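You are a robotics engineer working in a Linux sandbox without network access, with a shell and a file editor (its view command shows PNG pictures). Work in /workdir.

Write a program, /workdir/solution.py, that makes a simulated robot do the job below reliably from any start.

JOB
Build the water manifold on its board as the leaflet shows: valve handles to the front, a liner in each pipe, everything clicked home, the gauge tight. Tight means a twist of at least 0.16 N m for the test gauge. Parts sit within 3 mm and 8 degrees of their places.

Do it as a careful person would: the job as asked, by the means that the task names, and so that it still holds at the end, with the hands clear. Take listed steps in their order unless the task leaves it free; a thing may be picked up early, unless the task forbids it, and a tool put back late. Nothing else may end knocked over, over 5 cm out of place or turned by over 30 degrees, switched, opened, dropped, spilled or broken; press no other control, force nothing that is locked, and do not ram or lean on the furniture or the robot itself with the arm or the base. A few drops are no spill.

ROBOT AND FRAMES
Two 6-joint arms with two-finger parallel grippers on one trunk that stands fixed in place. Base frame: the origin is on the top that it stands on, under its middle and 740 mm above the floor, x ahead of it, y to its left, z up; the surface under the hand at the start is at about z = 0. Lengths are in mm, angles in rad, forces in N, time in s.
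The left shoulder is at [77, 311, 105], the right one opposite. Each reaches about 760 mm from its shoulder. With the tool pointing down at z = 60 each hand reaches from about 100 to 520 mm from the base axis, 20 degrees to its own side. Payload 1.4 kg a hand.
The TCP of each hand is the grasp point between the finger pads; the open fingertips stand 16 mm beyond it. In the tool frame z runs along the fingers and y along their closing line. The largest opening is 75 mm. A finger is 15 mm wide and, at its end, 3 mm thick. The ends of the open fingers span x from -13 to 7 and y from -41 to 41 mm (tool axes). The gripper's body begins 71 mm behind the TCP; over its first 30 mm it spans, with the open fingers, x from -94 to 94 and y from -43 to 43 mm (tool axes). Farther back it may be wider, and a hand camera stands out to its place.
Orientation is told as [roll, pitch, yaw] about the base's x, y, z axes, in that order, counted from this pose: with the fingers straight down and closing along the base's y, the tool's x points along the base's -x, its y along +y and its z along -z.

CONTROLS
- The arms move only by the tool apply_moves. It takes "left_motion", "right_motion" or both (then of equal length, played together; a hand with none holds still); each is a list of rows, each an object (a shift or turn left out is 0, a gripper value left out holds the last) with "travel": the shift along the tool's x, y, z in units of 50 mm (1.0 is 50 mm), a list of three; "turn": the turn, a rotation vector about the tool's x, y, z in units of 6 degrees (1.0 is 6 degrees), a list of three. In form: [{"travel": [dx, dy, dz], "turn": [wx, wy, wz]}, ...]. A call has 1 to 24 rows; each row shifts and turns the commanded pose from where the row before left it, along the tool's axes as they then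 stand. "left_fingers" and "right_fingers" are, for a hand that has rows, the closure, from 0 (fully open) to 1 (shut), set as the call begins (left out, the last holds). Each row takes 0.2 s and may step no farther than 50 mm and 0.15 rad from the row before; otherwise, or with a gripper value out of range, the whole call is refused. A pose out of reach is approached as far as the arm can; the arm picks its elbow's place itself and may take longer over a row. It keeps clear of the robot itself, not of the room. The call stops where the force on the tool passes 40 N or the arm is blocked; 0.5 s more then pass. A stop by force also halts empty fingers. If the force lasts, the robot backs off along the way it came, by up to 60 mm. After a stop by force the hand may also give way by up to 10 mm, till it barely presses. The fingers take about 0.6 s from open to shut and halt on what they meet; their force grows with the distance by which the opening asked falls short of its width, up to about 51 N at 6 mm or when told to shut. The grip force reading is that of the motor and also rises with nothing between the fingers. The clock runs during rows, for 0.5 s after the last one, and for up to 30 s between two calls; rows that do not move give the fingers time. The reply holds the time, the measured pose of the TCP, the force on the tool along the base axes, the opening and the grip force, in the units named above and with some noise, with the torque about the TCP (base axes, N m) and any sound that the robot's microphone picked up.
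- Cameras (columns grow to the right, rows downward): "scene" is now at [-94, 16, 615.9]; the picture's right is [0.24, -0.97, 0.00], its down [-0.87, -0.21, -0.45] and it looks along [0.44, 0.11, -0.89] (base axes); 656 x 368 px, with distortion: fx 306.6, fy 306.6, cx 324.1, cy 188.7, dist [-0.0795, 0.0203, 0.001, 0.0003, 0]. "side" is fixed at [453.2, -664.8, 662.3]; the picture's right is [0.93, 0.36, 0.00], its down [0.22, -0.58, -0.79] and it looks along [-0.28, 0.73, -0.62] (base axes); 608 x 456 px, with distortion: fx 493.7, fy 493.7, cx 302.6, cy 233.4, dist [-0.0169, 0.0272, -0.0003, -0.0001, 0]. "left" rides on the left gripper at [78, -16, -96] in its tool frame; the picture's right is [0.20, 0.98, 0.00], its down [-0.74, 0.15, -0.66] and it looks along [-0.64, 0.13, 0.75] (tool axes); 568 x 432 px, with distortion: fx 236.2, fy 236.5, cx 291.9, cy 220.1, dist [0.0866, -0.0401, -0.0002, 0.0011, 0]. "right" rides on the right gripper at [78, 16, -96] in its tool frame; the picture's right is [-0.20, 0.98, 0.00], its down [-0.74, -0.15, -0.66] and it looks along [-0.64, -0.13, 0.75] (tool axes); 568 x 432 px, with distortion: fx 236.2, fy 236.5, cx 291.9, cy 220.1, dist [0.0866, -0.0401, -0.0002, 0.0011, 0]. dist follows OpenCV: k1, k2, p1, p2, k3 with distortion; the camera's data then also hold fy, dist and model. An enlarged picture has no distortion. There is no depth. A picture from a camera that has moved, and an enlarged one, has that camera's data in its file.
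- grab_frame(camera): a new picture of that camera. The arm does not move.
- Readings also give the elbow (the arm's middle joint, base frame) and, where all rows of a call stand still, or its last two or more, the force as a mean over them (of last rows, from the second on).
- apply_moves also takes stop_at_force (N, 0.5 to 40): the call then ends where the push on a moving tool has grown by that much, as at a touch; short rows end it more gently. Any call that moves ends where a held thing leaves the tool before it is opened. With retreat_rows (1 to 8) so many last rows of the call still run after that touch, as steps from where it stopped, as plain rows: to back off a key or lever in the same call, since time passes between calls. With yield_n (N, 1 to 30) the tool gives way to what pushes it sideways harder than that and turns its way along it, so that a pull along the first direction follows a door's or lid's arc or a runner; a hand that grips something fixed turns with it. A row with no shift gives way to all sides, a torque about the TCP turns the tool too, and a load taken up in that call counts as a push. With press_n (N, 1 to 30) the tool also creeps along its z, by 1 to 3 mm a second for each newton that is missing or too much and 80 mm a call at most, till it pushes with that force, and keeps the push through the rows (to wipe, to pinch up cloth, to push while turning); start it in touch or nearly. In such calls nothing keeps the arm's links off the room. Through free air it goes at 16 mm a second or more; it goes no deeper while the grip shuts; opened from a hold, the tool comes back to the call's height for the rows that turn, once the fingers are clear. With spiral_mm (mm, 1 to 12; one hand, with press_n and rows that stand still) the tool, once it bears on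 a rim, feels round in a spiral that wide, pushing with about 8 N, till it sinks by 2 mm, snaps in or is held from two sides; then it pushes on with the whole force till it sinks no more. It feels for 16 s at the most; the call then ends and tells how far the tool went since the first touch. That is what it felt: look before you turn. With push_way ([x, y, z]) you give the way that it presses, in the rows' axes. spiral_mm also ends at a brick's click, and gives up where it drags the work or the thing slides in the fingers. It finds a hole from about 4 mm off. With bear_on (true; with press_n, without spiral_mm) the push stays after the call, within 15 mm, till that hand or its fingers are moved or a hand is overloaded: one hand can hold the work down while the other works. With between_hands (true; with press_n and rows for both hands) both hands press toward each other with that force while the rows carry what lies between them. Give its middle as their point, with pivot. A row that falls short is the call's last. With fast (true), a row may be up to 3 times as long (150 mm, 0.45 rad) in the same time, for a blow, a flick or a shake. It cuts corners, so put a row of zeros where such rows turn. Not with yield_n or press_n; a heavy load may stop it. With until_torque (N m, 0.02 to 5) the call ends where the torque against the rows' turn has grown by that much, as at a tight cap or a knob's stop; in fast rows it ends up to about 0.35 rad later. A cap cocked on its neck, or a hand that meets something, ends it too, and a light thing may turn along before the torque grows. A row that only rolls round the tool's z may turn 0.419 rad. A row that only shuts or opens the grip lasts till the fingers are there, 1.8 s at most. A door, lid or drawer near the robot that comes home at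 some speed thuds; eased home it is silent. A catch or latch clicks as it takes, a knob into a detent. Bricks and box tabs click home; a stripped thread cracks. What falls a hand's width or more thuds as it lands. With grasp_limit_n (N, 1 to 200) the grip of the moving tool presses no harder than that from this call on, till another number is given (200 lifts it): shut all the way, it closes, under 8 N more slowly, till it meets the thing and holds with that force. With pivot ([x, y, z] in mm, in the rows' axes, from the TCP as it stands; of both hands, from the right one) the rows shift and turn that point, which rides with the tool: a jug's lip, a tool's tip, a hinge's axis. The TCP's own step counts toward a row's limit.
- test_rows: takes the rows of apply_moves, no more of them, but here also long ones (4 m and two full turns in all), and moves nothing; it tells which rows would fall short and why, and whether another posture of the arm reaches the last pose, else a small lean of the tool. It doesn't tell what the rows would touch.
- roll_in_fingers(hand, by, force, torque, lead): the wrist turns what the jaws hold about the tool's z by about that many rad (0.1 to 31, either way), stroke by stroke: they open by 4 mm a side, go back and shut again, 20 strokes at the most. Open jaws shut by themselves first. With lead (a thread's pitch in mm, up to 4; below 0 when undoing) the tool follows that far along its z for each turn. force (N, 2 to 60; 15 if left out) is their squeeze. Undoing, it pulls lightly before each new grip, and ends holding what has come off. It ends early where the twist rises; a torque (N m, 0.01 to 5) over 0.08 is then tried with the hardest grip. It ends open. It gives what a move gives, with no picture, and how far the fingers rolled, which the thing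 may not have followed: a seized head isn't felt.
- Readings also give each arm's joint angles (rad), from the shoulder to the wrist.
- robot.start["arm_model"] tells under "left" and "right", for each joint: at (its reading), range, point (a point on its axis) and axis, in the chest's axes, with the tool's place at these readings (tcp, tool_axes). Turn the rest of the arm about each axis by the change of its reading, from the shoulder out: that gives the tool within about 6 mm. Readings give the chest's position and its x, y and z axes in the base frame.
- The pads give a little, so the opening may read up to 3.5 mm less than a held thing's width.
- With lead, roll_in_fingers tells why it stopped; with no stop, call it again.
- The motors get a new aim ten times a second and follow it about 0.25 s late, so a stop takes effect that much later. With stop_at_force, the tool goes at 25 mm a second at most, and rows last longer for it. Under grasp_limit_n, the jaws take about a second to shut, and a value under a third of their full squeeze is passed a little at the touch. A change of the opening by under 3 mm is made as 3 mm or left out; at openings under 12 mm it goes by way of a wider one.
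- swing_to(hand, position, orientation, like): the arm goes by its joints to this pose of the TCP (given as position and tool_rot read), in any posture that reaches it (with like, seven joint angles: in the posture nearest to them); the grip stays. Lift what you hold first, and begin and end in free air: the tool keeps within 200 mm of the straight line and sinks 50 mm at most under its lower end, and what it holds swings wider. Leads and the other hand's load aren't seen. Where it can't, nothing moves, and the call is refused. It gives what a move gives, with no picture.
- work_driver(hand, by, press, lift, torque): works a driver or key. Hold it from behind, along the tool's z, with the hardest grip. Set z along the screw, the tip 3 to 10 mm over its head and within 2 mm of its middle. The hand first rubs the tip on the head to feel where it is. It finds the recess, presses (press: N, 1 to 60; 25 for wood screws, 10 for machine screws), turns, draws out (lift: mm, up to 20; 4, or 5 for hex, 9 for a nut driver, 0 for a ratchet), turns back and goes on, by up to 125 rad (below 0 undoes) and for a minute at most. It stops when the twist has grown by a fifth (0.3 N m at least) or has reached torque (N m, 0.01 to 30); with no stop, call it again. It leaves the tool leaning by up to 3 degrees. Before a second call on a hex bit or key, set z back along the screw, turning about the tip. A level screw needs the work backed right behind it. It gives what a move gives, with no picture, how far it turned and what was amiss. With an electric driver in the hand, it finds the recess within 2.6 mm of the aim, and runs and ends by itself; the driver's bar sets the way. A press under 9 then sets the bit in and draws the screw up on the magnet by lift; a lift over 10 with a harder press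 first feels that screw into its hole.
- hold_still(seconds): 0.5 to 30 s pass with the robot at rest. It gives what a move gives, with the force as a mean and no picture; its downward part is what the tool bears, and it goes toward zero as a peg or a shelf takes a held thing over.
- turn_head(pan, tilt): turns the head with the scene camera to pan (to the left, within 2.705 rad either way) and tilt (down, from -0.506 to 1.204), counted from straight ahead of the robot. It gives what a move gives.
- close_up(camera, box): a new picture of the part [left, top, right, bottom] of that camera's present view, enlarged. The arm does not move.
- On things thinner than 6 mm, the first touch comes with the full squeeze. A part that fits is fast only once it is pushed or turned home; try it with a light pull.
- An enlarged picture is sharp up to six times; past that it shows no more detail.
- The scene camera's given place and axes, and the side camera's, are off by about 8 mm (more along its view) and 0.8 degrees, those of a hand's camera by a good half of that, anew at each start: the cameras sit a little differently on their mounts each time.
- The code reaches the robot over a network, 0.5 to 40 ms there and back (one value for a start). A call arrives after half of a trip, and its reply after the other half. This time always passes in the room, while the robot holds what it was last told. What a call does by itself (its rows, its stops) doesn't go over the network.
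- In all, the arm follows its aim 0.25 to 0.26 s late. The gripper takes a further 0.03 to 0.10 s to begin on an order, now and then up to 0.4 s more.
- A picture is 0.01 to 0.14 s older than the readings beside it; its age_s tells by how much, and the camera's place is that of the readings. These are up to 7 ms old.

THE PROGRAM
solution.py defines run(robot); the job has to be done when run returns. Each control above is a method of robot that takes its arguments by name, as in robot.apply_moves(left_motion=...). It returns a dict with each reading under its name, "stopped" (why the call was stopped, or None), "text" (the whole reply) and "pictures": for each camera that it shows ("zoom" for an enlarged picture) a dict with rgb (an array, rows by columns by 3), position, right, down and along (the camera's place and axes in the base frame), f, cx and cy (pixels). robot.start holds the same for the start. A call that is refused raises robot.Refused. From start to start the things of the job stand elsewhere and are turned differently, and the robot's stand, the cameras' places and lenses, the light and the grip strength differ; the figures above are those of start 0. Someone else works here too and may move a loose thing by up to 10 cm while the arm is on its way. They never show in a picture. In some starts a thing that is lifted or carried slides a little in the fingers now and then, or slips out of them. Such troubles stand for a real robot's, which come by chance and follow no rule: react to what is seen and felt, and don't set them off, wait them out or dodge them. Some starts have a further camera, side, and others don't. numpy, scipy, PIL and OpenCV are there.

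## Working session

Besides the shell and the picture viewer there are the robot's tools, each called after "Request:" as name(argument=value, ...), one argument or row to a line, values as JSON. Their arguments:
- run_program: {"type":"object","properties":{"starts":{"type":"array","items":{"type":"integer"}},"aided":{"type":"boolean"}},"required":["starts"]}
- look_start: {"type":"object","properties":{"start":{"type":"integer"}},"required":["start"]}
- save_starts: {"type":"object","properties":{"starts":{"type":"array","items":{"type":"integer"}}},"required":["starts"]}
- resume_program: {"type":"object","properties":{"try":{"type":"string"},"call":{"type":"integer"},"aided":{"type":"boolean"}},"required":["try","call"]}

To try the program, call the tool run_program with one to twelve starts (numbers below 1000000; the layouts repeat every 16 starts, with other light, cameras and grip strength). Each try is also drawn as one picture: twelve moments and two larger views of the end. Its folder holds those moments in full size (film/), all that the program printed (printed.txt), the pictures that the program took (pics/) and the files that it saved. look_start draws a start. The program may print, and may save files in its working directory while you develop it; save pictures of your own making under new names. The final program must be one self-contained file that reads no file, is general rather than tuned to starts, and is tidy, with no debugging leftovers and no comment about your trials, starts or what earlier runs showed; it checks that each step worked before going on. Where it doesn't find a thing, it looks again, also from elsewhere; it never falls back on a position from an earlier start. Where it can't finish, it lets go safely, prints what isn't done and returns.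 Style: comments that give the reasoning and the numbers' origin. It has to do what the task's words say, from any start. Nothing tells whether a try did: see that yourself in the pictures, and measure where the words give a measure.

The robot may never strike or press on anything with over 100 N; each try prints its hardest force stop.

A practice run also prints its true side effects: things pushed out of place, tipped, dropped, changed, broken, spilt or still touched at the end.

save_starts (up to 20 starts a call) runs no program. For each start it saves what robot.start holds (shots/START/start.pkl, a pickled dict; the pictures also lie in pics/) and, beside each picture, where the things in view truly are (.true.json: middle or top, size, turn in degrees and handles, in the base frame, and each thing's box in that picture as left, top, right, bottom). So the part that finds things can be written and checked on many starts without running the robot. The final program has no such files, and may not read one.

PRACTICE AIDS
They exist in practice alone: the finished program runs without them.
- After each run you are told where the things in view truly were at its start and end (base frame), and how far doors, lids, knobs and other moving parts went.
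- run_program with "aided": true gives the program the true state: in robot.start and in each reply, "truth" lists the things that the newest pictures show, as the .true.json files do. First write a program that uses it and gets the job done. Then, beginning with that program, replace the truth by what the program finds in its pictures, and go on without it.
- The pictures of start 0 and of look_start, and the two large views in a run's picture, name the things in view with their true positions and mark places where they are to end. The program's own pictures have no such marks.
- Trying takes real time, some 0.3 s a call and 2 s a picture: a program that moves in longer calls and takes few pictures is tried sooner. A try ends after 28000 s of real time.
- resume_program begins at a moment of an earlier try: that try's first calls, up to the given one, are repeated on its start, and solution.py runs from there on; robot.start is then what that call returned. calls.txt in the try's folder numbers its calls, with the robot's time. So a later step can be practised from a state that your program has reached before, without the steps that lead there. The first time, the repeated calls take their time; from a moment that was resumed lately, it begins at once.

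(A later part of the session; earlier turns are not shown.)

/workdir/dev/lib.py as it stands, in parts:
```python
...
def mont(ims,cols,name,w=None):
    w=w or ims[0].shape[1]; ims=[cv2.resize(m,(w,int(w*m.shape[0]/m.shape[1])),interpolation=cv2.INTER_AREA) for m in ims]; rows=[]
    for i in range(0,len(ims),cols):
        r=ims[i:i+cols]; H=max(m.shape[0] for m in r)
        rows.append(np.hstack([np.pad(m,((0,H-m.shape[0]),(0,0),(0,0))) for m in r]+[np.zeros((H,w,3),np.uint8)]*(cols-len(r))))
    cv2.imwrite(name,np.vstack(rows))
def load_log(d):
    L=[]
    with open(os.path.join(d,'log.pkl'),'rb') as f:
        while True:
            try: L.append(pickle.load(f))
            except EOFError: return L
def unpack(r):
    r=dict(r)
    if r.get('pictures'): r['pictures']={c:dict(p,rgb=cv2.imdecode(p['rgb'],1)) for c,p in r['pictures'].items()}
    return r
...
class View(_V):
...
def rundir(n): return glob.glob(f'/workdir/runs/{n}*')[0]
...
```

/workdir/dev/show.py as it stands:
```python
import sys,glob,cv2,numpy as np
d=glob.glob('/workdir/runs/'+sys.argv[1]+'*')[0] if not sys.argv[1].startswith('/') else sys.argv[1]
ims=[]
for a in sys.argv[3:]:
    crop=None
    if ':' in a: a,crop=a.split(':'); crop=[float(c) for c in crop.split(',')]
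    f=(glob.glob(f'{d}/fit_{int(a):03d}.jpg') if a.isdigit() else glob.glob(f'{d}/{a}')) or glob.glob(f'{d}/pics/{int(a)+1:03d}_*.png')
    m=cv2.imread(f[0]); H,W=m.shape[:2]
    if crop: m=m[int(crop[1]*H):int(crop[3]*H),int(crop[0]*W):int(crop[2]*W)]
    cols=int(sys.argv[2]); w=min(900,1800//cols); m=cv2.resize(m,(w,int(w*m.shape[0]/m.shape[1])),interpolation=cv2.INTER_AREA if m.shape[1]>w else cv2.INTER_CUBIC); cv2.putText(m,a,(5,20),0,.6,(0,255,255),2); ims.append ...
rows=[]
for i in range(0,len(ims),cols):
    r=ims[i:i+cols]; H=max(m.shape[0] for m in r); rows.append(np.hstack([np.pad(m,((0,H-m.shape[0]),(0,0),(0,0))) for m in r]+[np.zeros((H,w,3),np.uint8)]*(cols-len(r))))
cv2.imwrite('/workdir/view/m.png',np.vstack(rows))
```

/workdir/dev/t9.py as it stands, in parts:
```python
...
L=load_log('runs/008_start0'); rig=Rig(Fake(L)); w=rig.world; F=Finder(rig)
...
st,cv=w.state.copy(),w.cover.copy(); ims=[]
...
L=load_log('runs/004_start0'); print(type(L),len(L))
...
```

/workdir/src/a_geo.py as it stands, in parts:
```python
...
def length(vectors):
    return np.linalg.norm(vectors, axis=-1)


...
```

View /workdir/view/m.png

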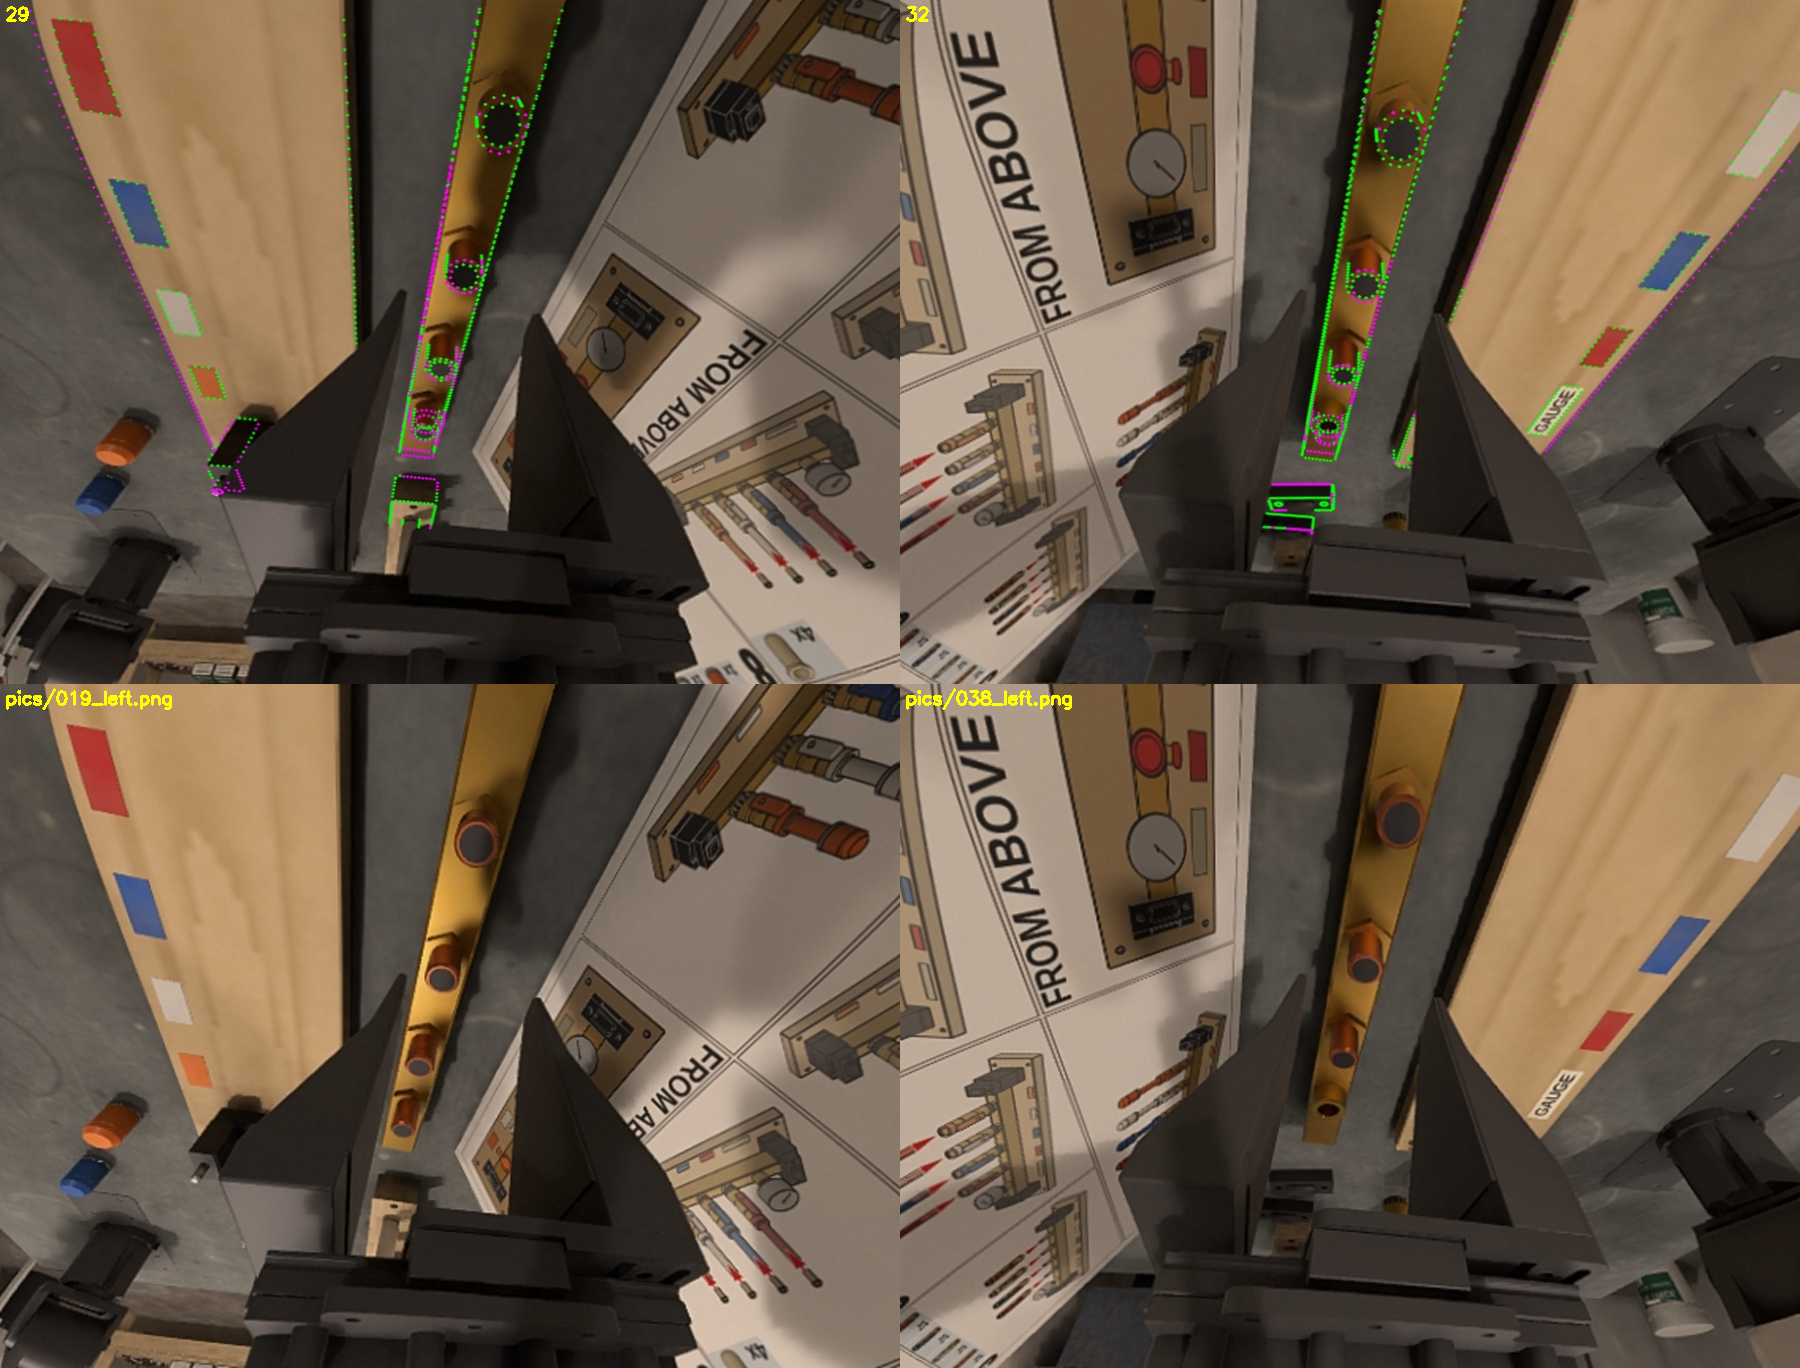

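```bash
cd /workdir && export OMP_NUM_THREADS=1 && cat dev/t9.py dev/calib.py dev/calib_par.py dev/snap.py; cat > dev/t11.py <<'E'
exec(open('/workdir/dev/lib.py').read())
d=rundir('010'); L=load_log(d); st=unpack(L[0][2]); tc={c:np.median(p['rgb'].reshape(-1,3),0) for c,p in st['pictures'].items()}; print(tc)
for n,pts in ((16,[(315,40),(305,80),(288,140),(270,215),(300,92),(280,165),(120,60),(400,30),(60,250)]),(32,[(315,30),(303,130),(285,205),(312,70),(293,168),(480,60),(350,30)])):
    r=unpack(L[n][2]); v=View('left',r['pictures']['left'],tc['left']); hsv=cv2.cvtColor(v.rgb,cv2.COLOR_RGB2HSV)
    for u,w in pts: print(n,(u,w),v.raw[w,u],hsv[w,u])
E
python3 dev/t11.py
```

```text
exec(open('/workdir/dev/lib.py').read()); exec(open('/workdir/dev/snap.py').read())
World.DRIFT=np.array([.01,.01,.01,.02,.02,.02])
L=load_log('runs/008_start0'); rig=Rig(Fake(L)); w=rig.world; F=Finder(rig)
for h in SIDE: F.fit_fingers(rig.view(h,rig.robot.start['pictures'][h]))
sp=(.3,.3,0,0,0,.005)
def P(n,x,y,yaw=-90,z=0,sp=sp): w.put(n,'table',shift(x,y,z)@spin(2,(yaw+90)*DEG),sp)
P('board',255,145); P('bar',364,159,-93); P('pipe rack',360,-190); P('liner rack',285,-190); P('gauge',390,565,z=8); P('holder',390,565); P('first clamp',401,497,-92); P('second clamp',385,432,-81)
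for c,x,y,a in(('red',264,380,-116),('blue',109,454,-70),('white',277,471,-81),('orange',161,371,-114)):
    T=shift(x,y)@spin(2,(a+90)*DEG)@shift(6); w.put(c+' valve','table',T,(.5,.5,0,0,0,.01))
for c,y in(('white',-127),('red',-169),('orange',-211),('blue',-253)): P(c+' pipe',360,y,z=6); P(c+' liner',285,y,z=8)
for c,x,y in(('red',263.5,-305),('blue',84,-141),('white',227,-212),('orange',136,-54)): P(c+' cap',x,y,sp=(3,3,0,0,0,0))
w.put('leaflet','table',shift(429,163)@spin(2,-6*DEG),np.zeros(6))
st,cv=w.state.copy(),w.cover.copy(); ims=[]
def sig(n): return [3,3,.03,3e-4,3e-4,1e-4] if 'cap' in n else [2,2,.03,3e-4,3e-4,.01] if 'valve' in n else [.3,.3,.1,.001,.001,.005] if n.split()[-1] in('bar','clamp','pipe','liner','gauge') else [.05,.05,.03,1e-4,1e-4,1e-4]
def one(k,pic,r,zooms=()):
    w.state,w.cover=st.copy(),cv.copy()
    w.note(r); h=min(SIDE,key=lambda h:length(w.pose(h+' camera')[:3,3]-pic['position']))
    v=rig.view(h,pic); names=F.in_sight(v)
    if not names: return
    m=w.fit(v,names)
    if m.state is None: return
    print(k,h,'%.2f'%m.hit.mean(),len(m.hit),' '.join('%s:%d'%(n.replace(' ','_'),100*m.edges[n]) for n in names if m.shown[n]>.1))
    if m.hit.mean()<.45: return
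    w.accept(m); ims.append(draw(v,pic['rgb'],m.samples,m.hit)); snap(w,v,v.raw,names+['holder'],0,sig)
    for z in zooms: vz=View(h,z,rig.table_colour[h]); snap(w,vz,vz.raw,F.in_sight(vz)+['holder'],0,sig)
for d in ('005','006'):
    D=pickle.load(open(f'runs/{d}_start0/pics.pkl','rb'))
    for k,(pic,r) in D.items():
        if k[0] in 'sf' or '_' in k: continue
        one(k,pic,r,[p for kk,(p,_) in D.items() if kk.startswith(k+'_')])
L=load_log('runs/004_start0'); print(type(L),len(L))
mont(ims[:12],3,'view/m.png',640); pickle.dump(SNAPS,open('dev/snaps2.pkl','wb')); print(len(SNAPS))
# calib.py snaps.pkl... : bundle adjustment of the literals in the shape functions
exec(open('/workdir/dev/lib.py').read())
import re,scipy.sparse as sp,scipy.sparse.linalg as spl
from scipy.spatial import cKDTree
exec(open('/workdir/dev/calib_par.py').read())
SRC=open('/workdir/src/b_models.py').read()
def build(kind,vals):
    fn,args=KINDS[kind]; src=SRC; a=src.index('def '+fn); b=src.index('\n\n\n',a); body=src[a:b]; head=src[:src.index('def board_shape')]
    ns=dict(globals()); exec(head,ns); args=list(args)
    lit={k:v for (kk,k),v in vals.items() if kk==kind}
    for k,v in lit.items():
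        if k[0].isalpha():
            if k.startswith('arg'): args[int(k[3:])]=v
            elif k=='STUB0': ns['STUB_Y']={c:y+v for c,y in ns['STUB_Y'].items()}
            elif k=='STUBP': ns['STUB_Y']={c:y-i*v for i,(c,y) in enumerate(ns['STUB_Y'].items())}
            else: ns[k]=v
    def sub(m): return repr(float(lit[m.group(0)])) if m.group(0) in lit else m.group(0)
    body='\n'.join(l if re.search(r'Shape\(|patch|paint|range|def |"""|#',l) else re.sub(r'(?<![\w.])\d+\.?\d*(?![\w.])',sub,l) for l in body.split('\n'))
    exec(body,ns); return ns[fn](*args)
def kindof(n): return n if n in KINDS else n.split()[-1]
def init(kind,k):
    if k.startswith('arg'): return float(KINDS[kind][1][int(k[3:])])
    return 0.0 if k in('STUB0','STUBP') else float(globals()[k]) if k[0].isalpha() else float(k)
PAR=[(kind,k) for kind in PARS for k in PARS[kind].split()]; v0=np.array([init(*p) for p in PAR]); val=v0.copy()
S=[s for f in sys.argv[1:] if f.endswith('.pkl') for s in pickle.load(open(f,'rb'))]
W=World(); FING={n:t.shape for n,t in W.things.items()}
for s in S:
    v=View(s['cam'],dict(rgb=cv2.imdecode(s['rgb'],1),f=s['focal'][0],fy=s['focal'][1],cx=s['centre'][0],cy=s['centre'][1],dist=s['bend']),s['table']); v.tone=None; s['v']=v
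CK={}; TK={}
for s in S:
    CK.setdefault(s['camkey'],[len(CK),s['C'],np.zeros(6)])
    for n,(T,key,par) in s['things'].items(): TK.setdefault(key,[len(TK),T,np.zeros(6),par])
nP,nC=len(PAR),len(CK); N=nP+6*nC+6*len(TK)
sig=np.r_[np.full(nP,3.),np.tile([10,10,10,.04,.04,.04],nC),np.concatenate([t[3] for t in TK.values()])]
def full(sh,eye):
    so,sh.solids=sh.solids,[]; e=sh.seen_from(eye)[0]; sh.solids=so; return e
for it,reach in enumerate(REACH):
    vals=dict(zip(PAR,val)); SH={k:build(k,vals) for k in KINDS}
    DS={}
    for i,p in enumerate(PAR):
        for d in(1e-3,-1e-3):
            sh=build(p[0],{**vals,p:vals[p]+d})
            if len(sh.edges)==len(SH[p[0]].edges) and len(sh.flanks)==len(SH[p[0]].flanks): DS[i]=(sh,d); break
    H=np.eye(N); x=np.r_[val-v0,np.concatenate([c[2] for c in CK.values()]),np.concatenate([t[2] for t in TK.values()])]/sig; g=-x.copy(); ST={}
    for s in S:
        v=s['v']; ci,C0,cx=CK[s['camkey']]; C=C0@nudge(cx); Ci=inverse(C)
        TT={n:TK[k][1]@nudge(TK[k][2]) for n,(T,k,_) in s['things'].items()}
        scr=[(n,SH[kindof(n)],TT.get(n,T),-.15) for n,T in s['poses'].items() if kindof(n) in SH]+[(n,FING[n],C@inverse(s['C'])@s['poses'][n] if n.startswith(s['cam']) else s['poses'][n],1) for n in FING]
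        for h in SIDE: ps=links(h,s['q'][h]); scr+=[(h,sh,ps[l],3) for j,(l,sh) in enumerate(W.body[h]) if j!=5]
        s['dr']=[]
        for n,T in TT.items():
            kind=kindof(n); eye=(inverse(T)@C)[:3,3]
            if not v.shows(carry(Ci@T,SH[kind].corners())).any() and kind not in('board','bar'): continue
            e=SH[kind].seen_from(eye)[0]; e=e[v.shows(carry(Ci@T,e[:,:3]))]
            for m,sh,P,gr in scr:
                if m!=n and len(e): e=e[~sh.hides((inverse(P)@C)[:3,3],carry(inverse(P)@T,e[:,:3]),gr)]
            if len(e)<5: continue
            X=carry(Ci@T,e[:,:3]); u=v.pixels(X); D=np.stack([(v.pixels(X+.01*a)-u)/.01 for a in np.eye(3)],-1); Rr=(Ci@T)[:3,:3]
            al=(D@(e[:,3:6]@Rr.T)[...,None])[...,0]; sc=v.focal[0]/length(X); nn=unit(al)[:,::-1]*[-1,1]; gc=np.einsum('ni,nij->nj',nn,D); gt=gc@Rr
            noise=np.hypot(.35,.12*sc); off,st=v.edges_across(u,nn,reach*max(1,noise.mean()))
            tr=np.minimum(st/12,1)/(1+(off/(.7*reach*noise[:,None]))**2)**2; pk=np.arange(len(u)),tr.argmax(1); grp=e[:,6].astype(int)
            wt=tr[pk]/noise**2/np.sqrt(np.maximum(1,np.bincount(grp)[grp]/2))*(length(al)>.15*sc); r=off[pk]
            idx=[i for i in DS if PAR[i][0]==kind]; F0=full(SH[kind],eye); j=cKDTree(F0[:,:3]).query(e[:,:3])[1]; JP=[]
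            for i in idx:
                F1=full(DS[i][0],eye); JP.append(((F1[j,:3]-F0[j,:3])*gt).sum(1)/DS[i][1] if len(F1)==len(F0) else 0*r)
            ti=TK[s['things'][n][1]][0]; cols=np.r_[idx,nP+6*ci+np.arange(6),nP+6*nC+6*ti+np.arange(6)].astype(int)
            J=np.c_[np.array(JP).T.reshape(len(r),-1),-gc,-np.cross(X,gc),gt,np.cross(e[:,:3],gt)]*sig[cols]
            H[np.ix_(cols,cols)]+=J.T@(J*wt[:,None]); g[cols]+=J.T@(wt*r)
            hit=(st[pk]>0)&(abs(r)<2.2*noise); s['dr'].append((u,hit))
            if sc.mean()>MINSC:
                for q in np.unique(grp): a=ST.setdefault((kind,q),[0,0,e[grp==q,:3].mean(0)]); a[0]+=hit[grp==q].sum(); a[1]+=(grp==q).sum()
    dx=np.linalg.solve(H,g)*sig; val=val+dx[:nP]
    for c in CK.values(): c[2]=c[2]+dx[nP+6*c[0]:][:6]
    for t in TK.values(): t[2]=t[2]+dx[nP+6*nC+6*t[0]:][:6]
sd=np.sqrt(np.diag(np.linalg.inv(H)))[:nP]*3
for kind in PARS:
    print(kind,'hit %.2f'%(sum(a[0] for k,a in ST.items() if k[0]==kind)/max(1,sum(a[1] for k,a in ST.items() if k[0]==kind))),' '.join('%s->%.2f(%.2f)'%(p[1],val[i],sd[i]) for i,p in enumerate(PAR) if p[0]==kind))
    if kind in SHOW: print('    ',' '.join('%d:%.1f'%(k[1],a[0]/a[1]) for k,a in sorted(ST.items()) if k[0]==kind))
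pickle.dump([(s['rgb'],s['dr'],s['cam']) for s in S],open('/workdir/dev/calib_draw.pkl','wb'))
pickle.dump((CK,TK),open('/workdir/dev/calib_out.pkl','wb'))
KINDS={'board':('board_shape',()),'bar':('bar_shape',()),'clamp':('clamp_shape',()),'gauge':('gauge_shape',()),'holder':('holder_shape',()),'valve':('valve_shape',('red',)),'pipe':('pipe_shape',('red',)),
 'liner':('liner_shape',()),'cap':('cap_shape',('red',)),'pipe rack':('rack_shape',('wood',20,24)),'liner rack':('rack_shape',('brown',17,14)),'leaflet':('leaflet_shape',())}
PARS={'board':'BOARD_TOP CRADLE_TOP PIN_TOP STUB0 STUBP PIN_X PIN_Y','bar':'13 23.8 7.9 5.85 11.5 6.5 PORT_TOP PORT_Y STUB0 STUBP','clamp':'30 12 13.8 3.2 PIN_X',
 'gauge':'25 23.5 22.5','holder':'25 22','valve':'12.9 12.3 13.3 57.2 9 22 4.7 2.9','pipe':'7.9 6','liner':'5.87 7.6 4.5','cap':'13 26.8 31 9.9 5','pipe rack':'95 arg1 arg2','liner rack':'95 arg1 arg2'}
REACH=(12,8,6,4,3,3,2.5); SHOW=('clamp','cap','valve','gauge','bar','board'); MINSC=1.0; ZFREE=False
SNAPS=[]
def snap(w,view,rgb,names,tag,sig):
    fr=w.frames(); cam=view.camera
    SNAPS.append(dict(cam=cam,rgb=cv2.imencode('.png',rgb)[1],focal=view.focal,centre=view.centre,bend=view.bend,table=view.table,
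      camkey=(tag,cam,tuple(w.q[cam].round(4)) if cam in SIDE else tuple(w.head[:3,2].round(2))),C=fr[cam+' camera'][0],
      things={n:(fr[n][0],(tag,n,w.things[n].parent,w.things[n].pose.tobytes(),tuple(w.q[w.things[n].parent].round(4)) if w.things[n].parent in SIDE else 0),sig(n)) for n in names},
      poses={n:fr[n][0] for n in fr}, q={h:w.true_posture(h) for h in SIDE}))
class Fake:
    def __init__(s,L): s.start=unpack(L[0][2])
{'scene': array([99., 96., 89.]), 'right': array([111., 102.,  94.]), 'left': array([70., 64., 57.])}
16 (315, 40) [121  85  36] [38.608  0.634  1.732]
16 (305, 80) [51 27  5] [31.324  0.879  0.741]
16 (288, 140) [203 149  61] [41.039  0.631  2.9  ]
16 (270, 215) [66 33  0] [33.277  0.947  1.033]
16 (300, 92) [56 50 48] [265.992   0.06    0.835]
16 (280, 165) [92 40  0] [28.365  0.939  1.401]
16 (120, 60) [183 143  99] [34.066  0.338  2.624]
16 (400, 30) [54 50 46] [207.75    0.05    0.814]
16 (60, 250) [100  93  86] [217.626   0.05    1.491]
32 (315, 30) [124  88  38] [38.317  0.624  1.778]
32 (303, 130) [121  85  36] [37.94   0.633  1.727]
32 (285, 205) [122  81  31] [36.229  0.686  1.739]
32 (312, 70) [94 46 19] [23.156  0.747  1.338]
32 (293, 168) [119  51  13] [23.18   0.864  1.689]
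32 (480, 60) [189 151 110] [34.015  0.293  2.699]
32 (350, 30) [76 67 57] [34.905  0.103  1.068]
```

```bash
cd /workdir && export OMP_NUM_THREADS=1 && cat > dev/t12.py <<'E'
exec(open('/workdir/dev/lib.py').read())
ims=[]
for s in range(16):
    st=pickle.load(open(f'shots/{s}/start.pkl','rb')); o=[]
    for c in('scene','left','right'):
        rgb=st['pictures'][c]['rgb'].astype(float); H=rgb.shape[0]
        med=np.median(rgb.reshape(-1,3),0)
        top=rgb[:int(.6*H)].reshape(-1,3) if c!='scene' else rgb.reshape(-1,3)
        ch=top/np.maximum(top.mean(1,keepdims=True),1); g=top[length(ch-np.median(ch,0))<.08]
        o.append('%s %s p50 %d p75 %d p90 %d'%(c[0],med.astype(int),*np.percentile(g.mean(1),[50,75,90])))
    print(s,' | '.join(o))
    if s<8: ims+=[np.ascontiguousarray(st['pictures'][c]['rgb'][:,:,::-1]) for c in('left','right')]
mont(ims,4,'view/m.png',400)
E
python3 dev/t12.py
```

```text
0 s [99 96 89] p50 97 p75 119 p90 177 | l [70 64 57] p50 69 p75 82 p90 89 | r [111 102  94] p50 108 p75 116 p90 125
1 s [100  97  86] p50 97 p75 135 p90 180 | l [91 88 79] p50 93 p75 99 p90 106 | r [113 112 103] p50 117 p75 127 p90 140
2 s [107  99  86] p50 99 p75 119 p90 176 | l [104  93  74] p50 98 p75 108 p90 167 | r [101  94  81] p50 108 p75 123 p90 130
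3 s [130 122 105] p50 121 p75 144 p90 189 | l [111 101  85] p50 104 p75 117 p90 172 | r [120 111  95] p50 116 p75 124 p90 143
4 s [119 121 109] p50 118 p75 164 p90 219 | l [127 118 100] p50 124 p75 134 p90 201 | r [132 131 118] p50 136 p75 147 p90 161
5 s [125 124 114] p50 123 p75 166 p90 225 | l [115 110 100] p50 117 p75 128 p90 139 | r [142 127 114] p50 134 p75 148 p90 158
6 s [98 95 86] p50 94 p75 133 p90 180 | l [112 108  93] p50 111 p75 120 p90 201 | r [106 105  95] p50 107 p75 119 p90 129
7 s [97 98 89] p50 97 p75 121 p90 165 | l [ 99 102  89] p50 103 p75 114 p90 128 | r [121 117 106] p50 122 p75 134 p90 148
8 s [138 130 116] p50 132 p75 176 p90 211 | l [110 109  98] p50 112 p75 123 p90 210 | r [137 128 117] p50 135 p75 145 p90 164
9 s [125 120 109] p50 120 p75 161 p90 215 | l [112 109  99] p50 123 p75 132 p90 195 | r [128 123 107] p50 125 p75 135 p90 144
10 s [94 93 91] p50 95 p75 137 p90 171 | l [96 96 93] p50 103 p75 111 p90 127 | r [85 88 88] p50 94 p75 104 p90 111
11 s [131 126 115] p50 126 p75 179 p90 211 | l [107 101  88] p50 108 p75 118 p90 188 | r [138 132 119] p50 132 p75 141 p90 170
12 s [91 94 90] p50 93 p75 120 p90 164 | l [107 104  96] p50 107 p75 116 p90 181 | r [94 88 80] p50 93 p75 102 p90 125
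13 s [110 109 103] p50 109 p75 124 p90 160 | l [ 99 100  95] p50 106 p75 118 p90 178 | r [104 105 100] p50 114 p75 125 p90 136
14 s [131 122 107] p50 124 p75 146 p90 182 | l [112 106  91] p50 119 p75 133 p90 139 | r [117 109  96] p50 112 p75 119 p90 125
15 s [134 130 125] p50 133 p75 167 p90 196 | l [113 112 106] p50 121 p75 132 p90 179 | r [158 152 146] p50 156 p75 168 p90 177
```

View /workdir/view/m.png

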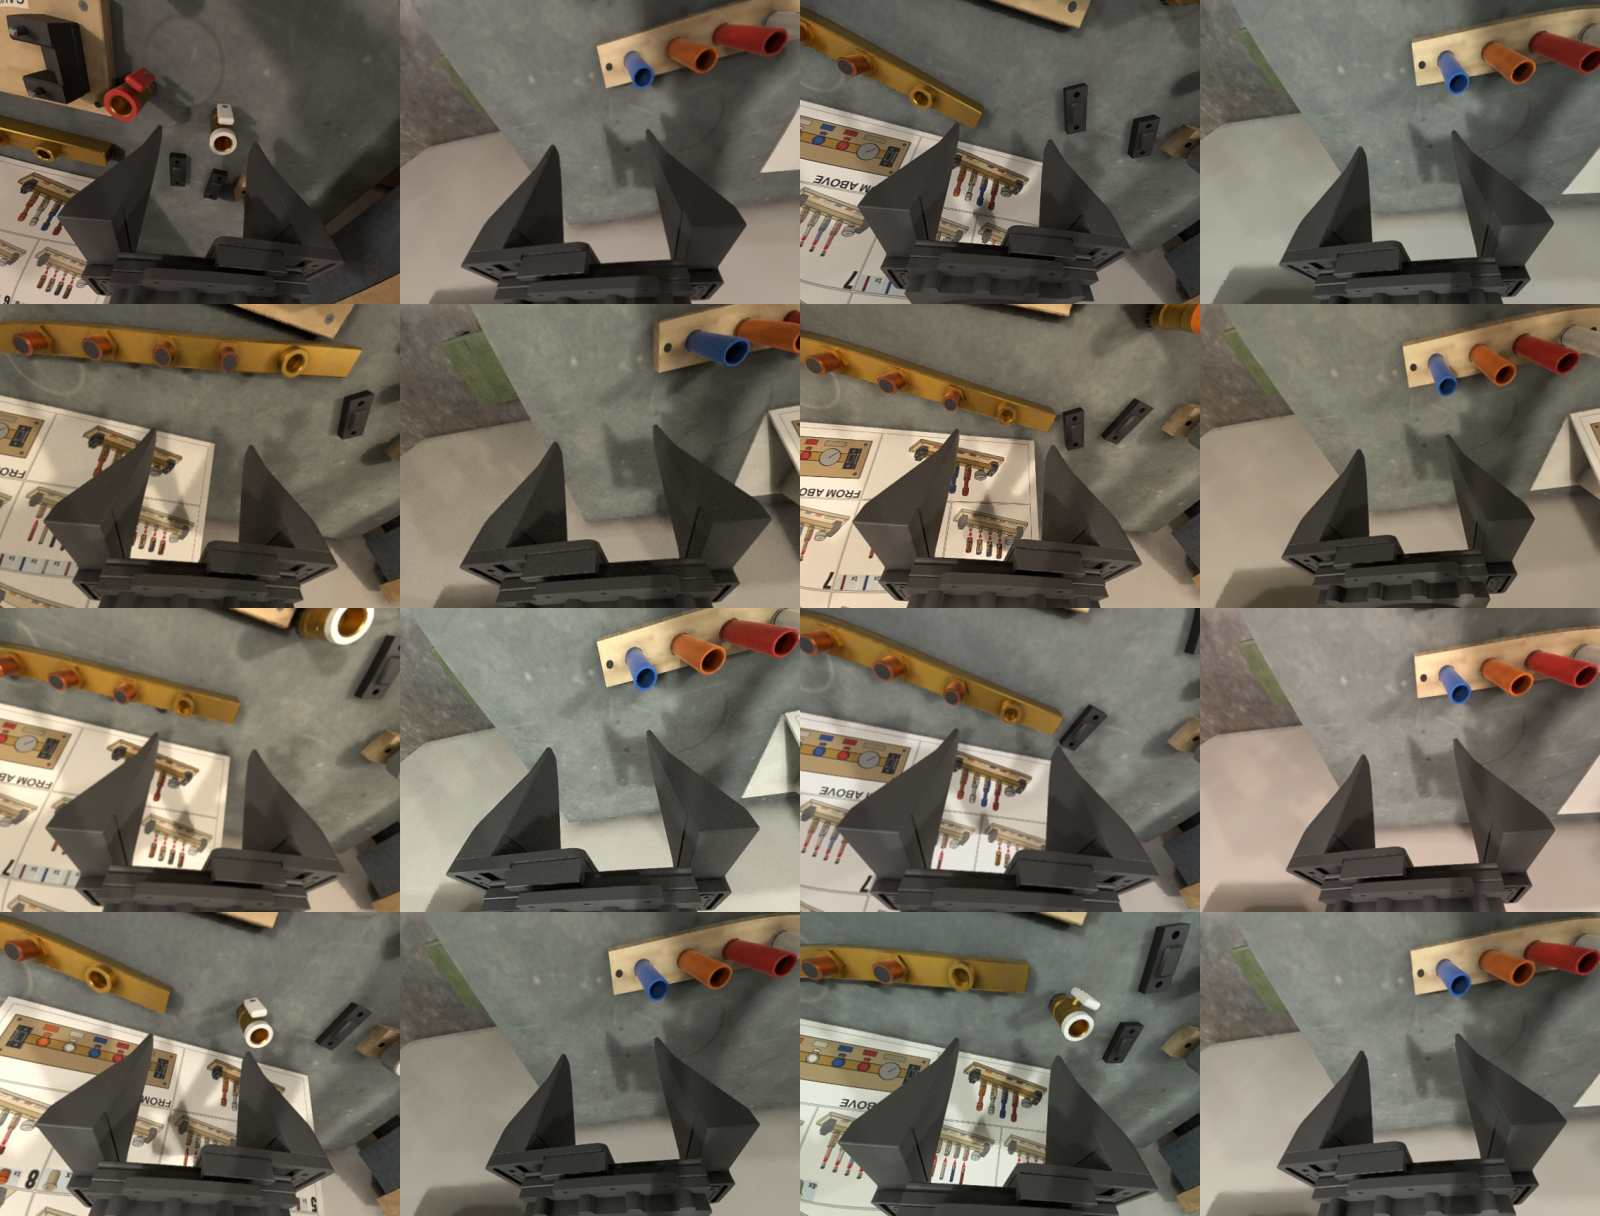

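```bash
cd /workdir && export OMP_NUM_THREADS=1 && ls runs/005_start0/pics | head -80 | tr '\n' ' '; python3 dev/show.py 010 3 pics/019_left.png:0.4,0.1,0.65,0.5 pics/038_left.png:0.42,0.1,0.67,0.5 pics/038_left.png:0.4,0.45,0.6,0.8 pics/010_zoom.png:0.1,0,0.9,0.6 pics/011_zoom.png:0.1,0.3,0.9,0.9 pics/019_left.png:0.0,0.0,0.3,0.4
```

```text
000_left.json 000_left.png 000_right.json 000_right.png 000_scene.json 000_scene.png 000_side.json 000_side.png 004_scene.json 004_scene.png 005_zoom.json 005_zoom.png 006_zoom.json 006_zoom.png 007_zoom.json 007_zoom.png 009_left.json 009_left.png 011_left.json 011_left.png 013_left.json 013_left.png 016_left.json 016_left.png 018_left.json 018_left.png 020_left.json 020_left.png 023_left.json 023_left.png 025_left.json 025_left.png 029_right.json 029_right.png 031_right.json 031_right.png 034_right.json 034_right.png 036_right.json 036_right.png 038_right.json 038_right.png 041_right.json 041_right.png 043_right.json 043_right.png 046_right.json 046_right.png 067_right.json 067_right.png 
```

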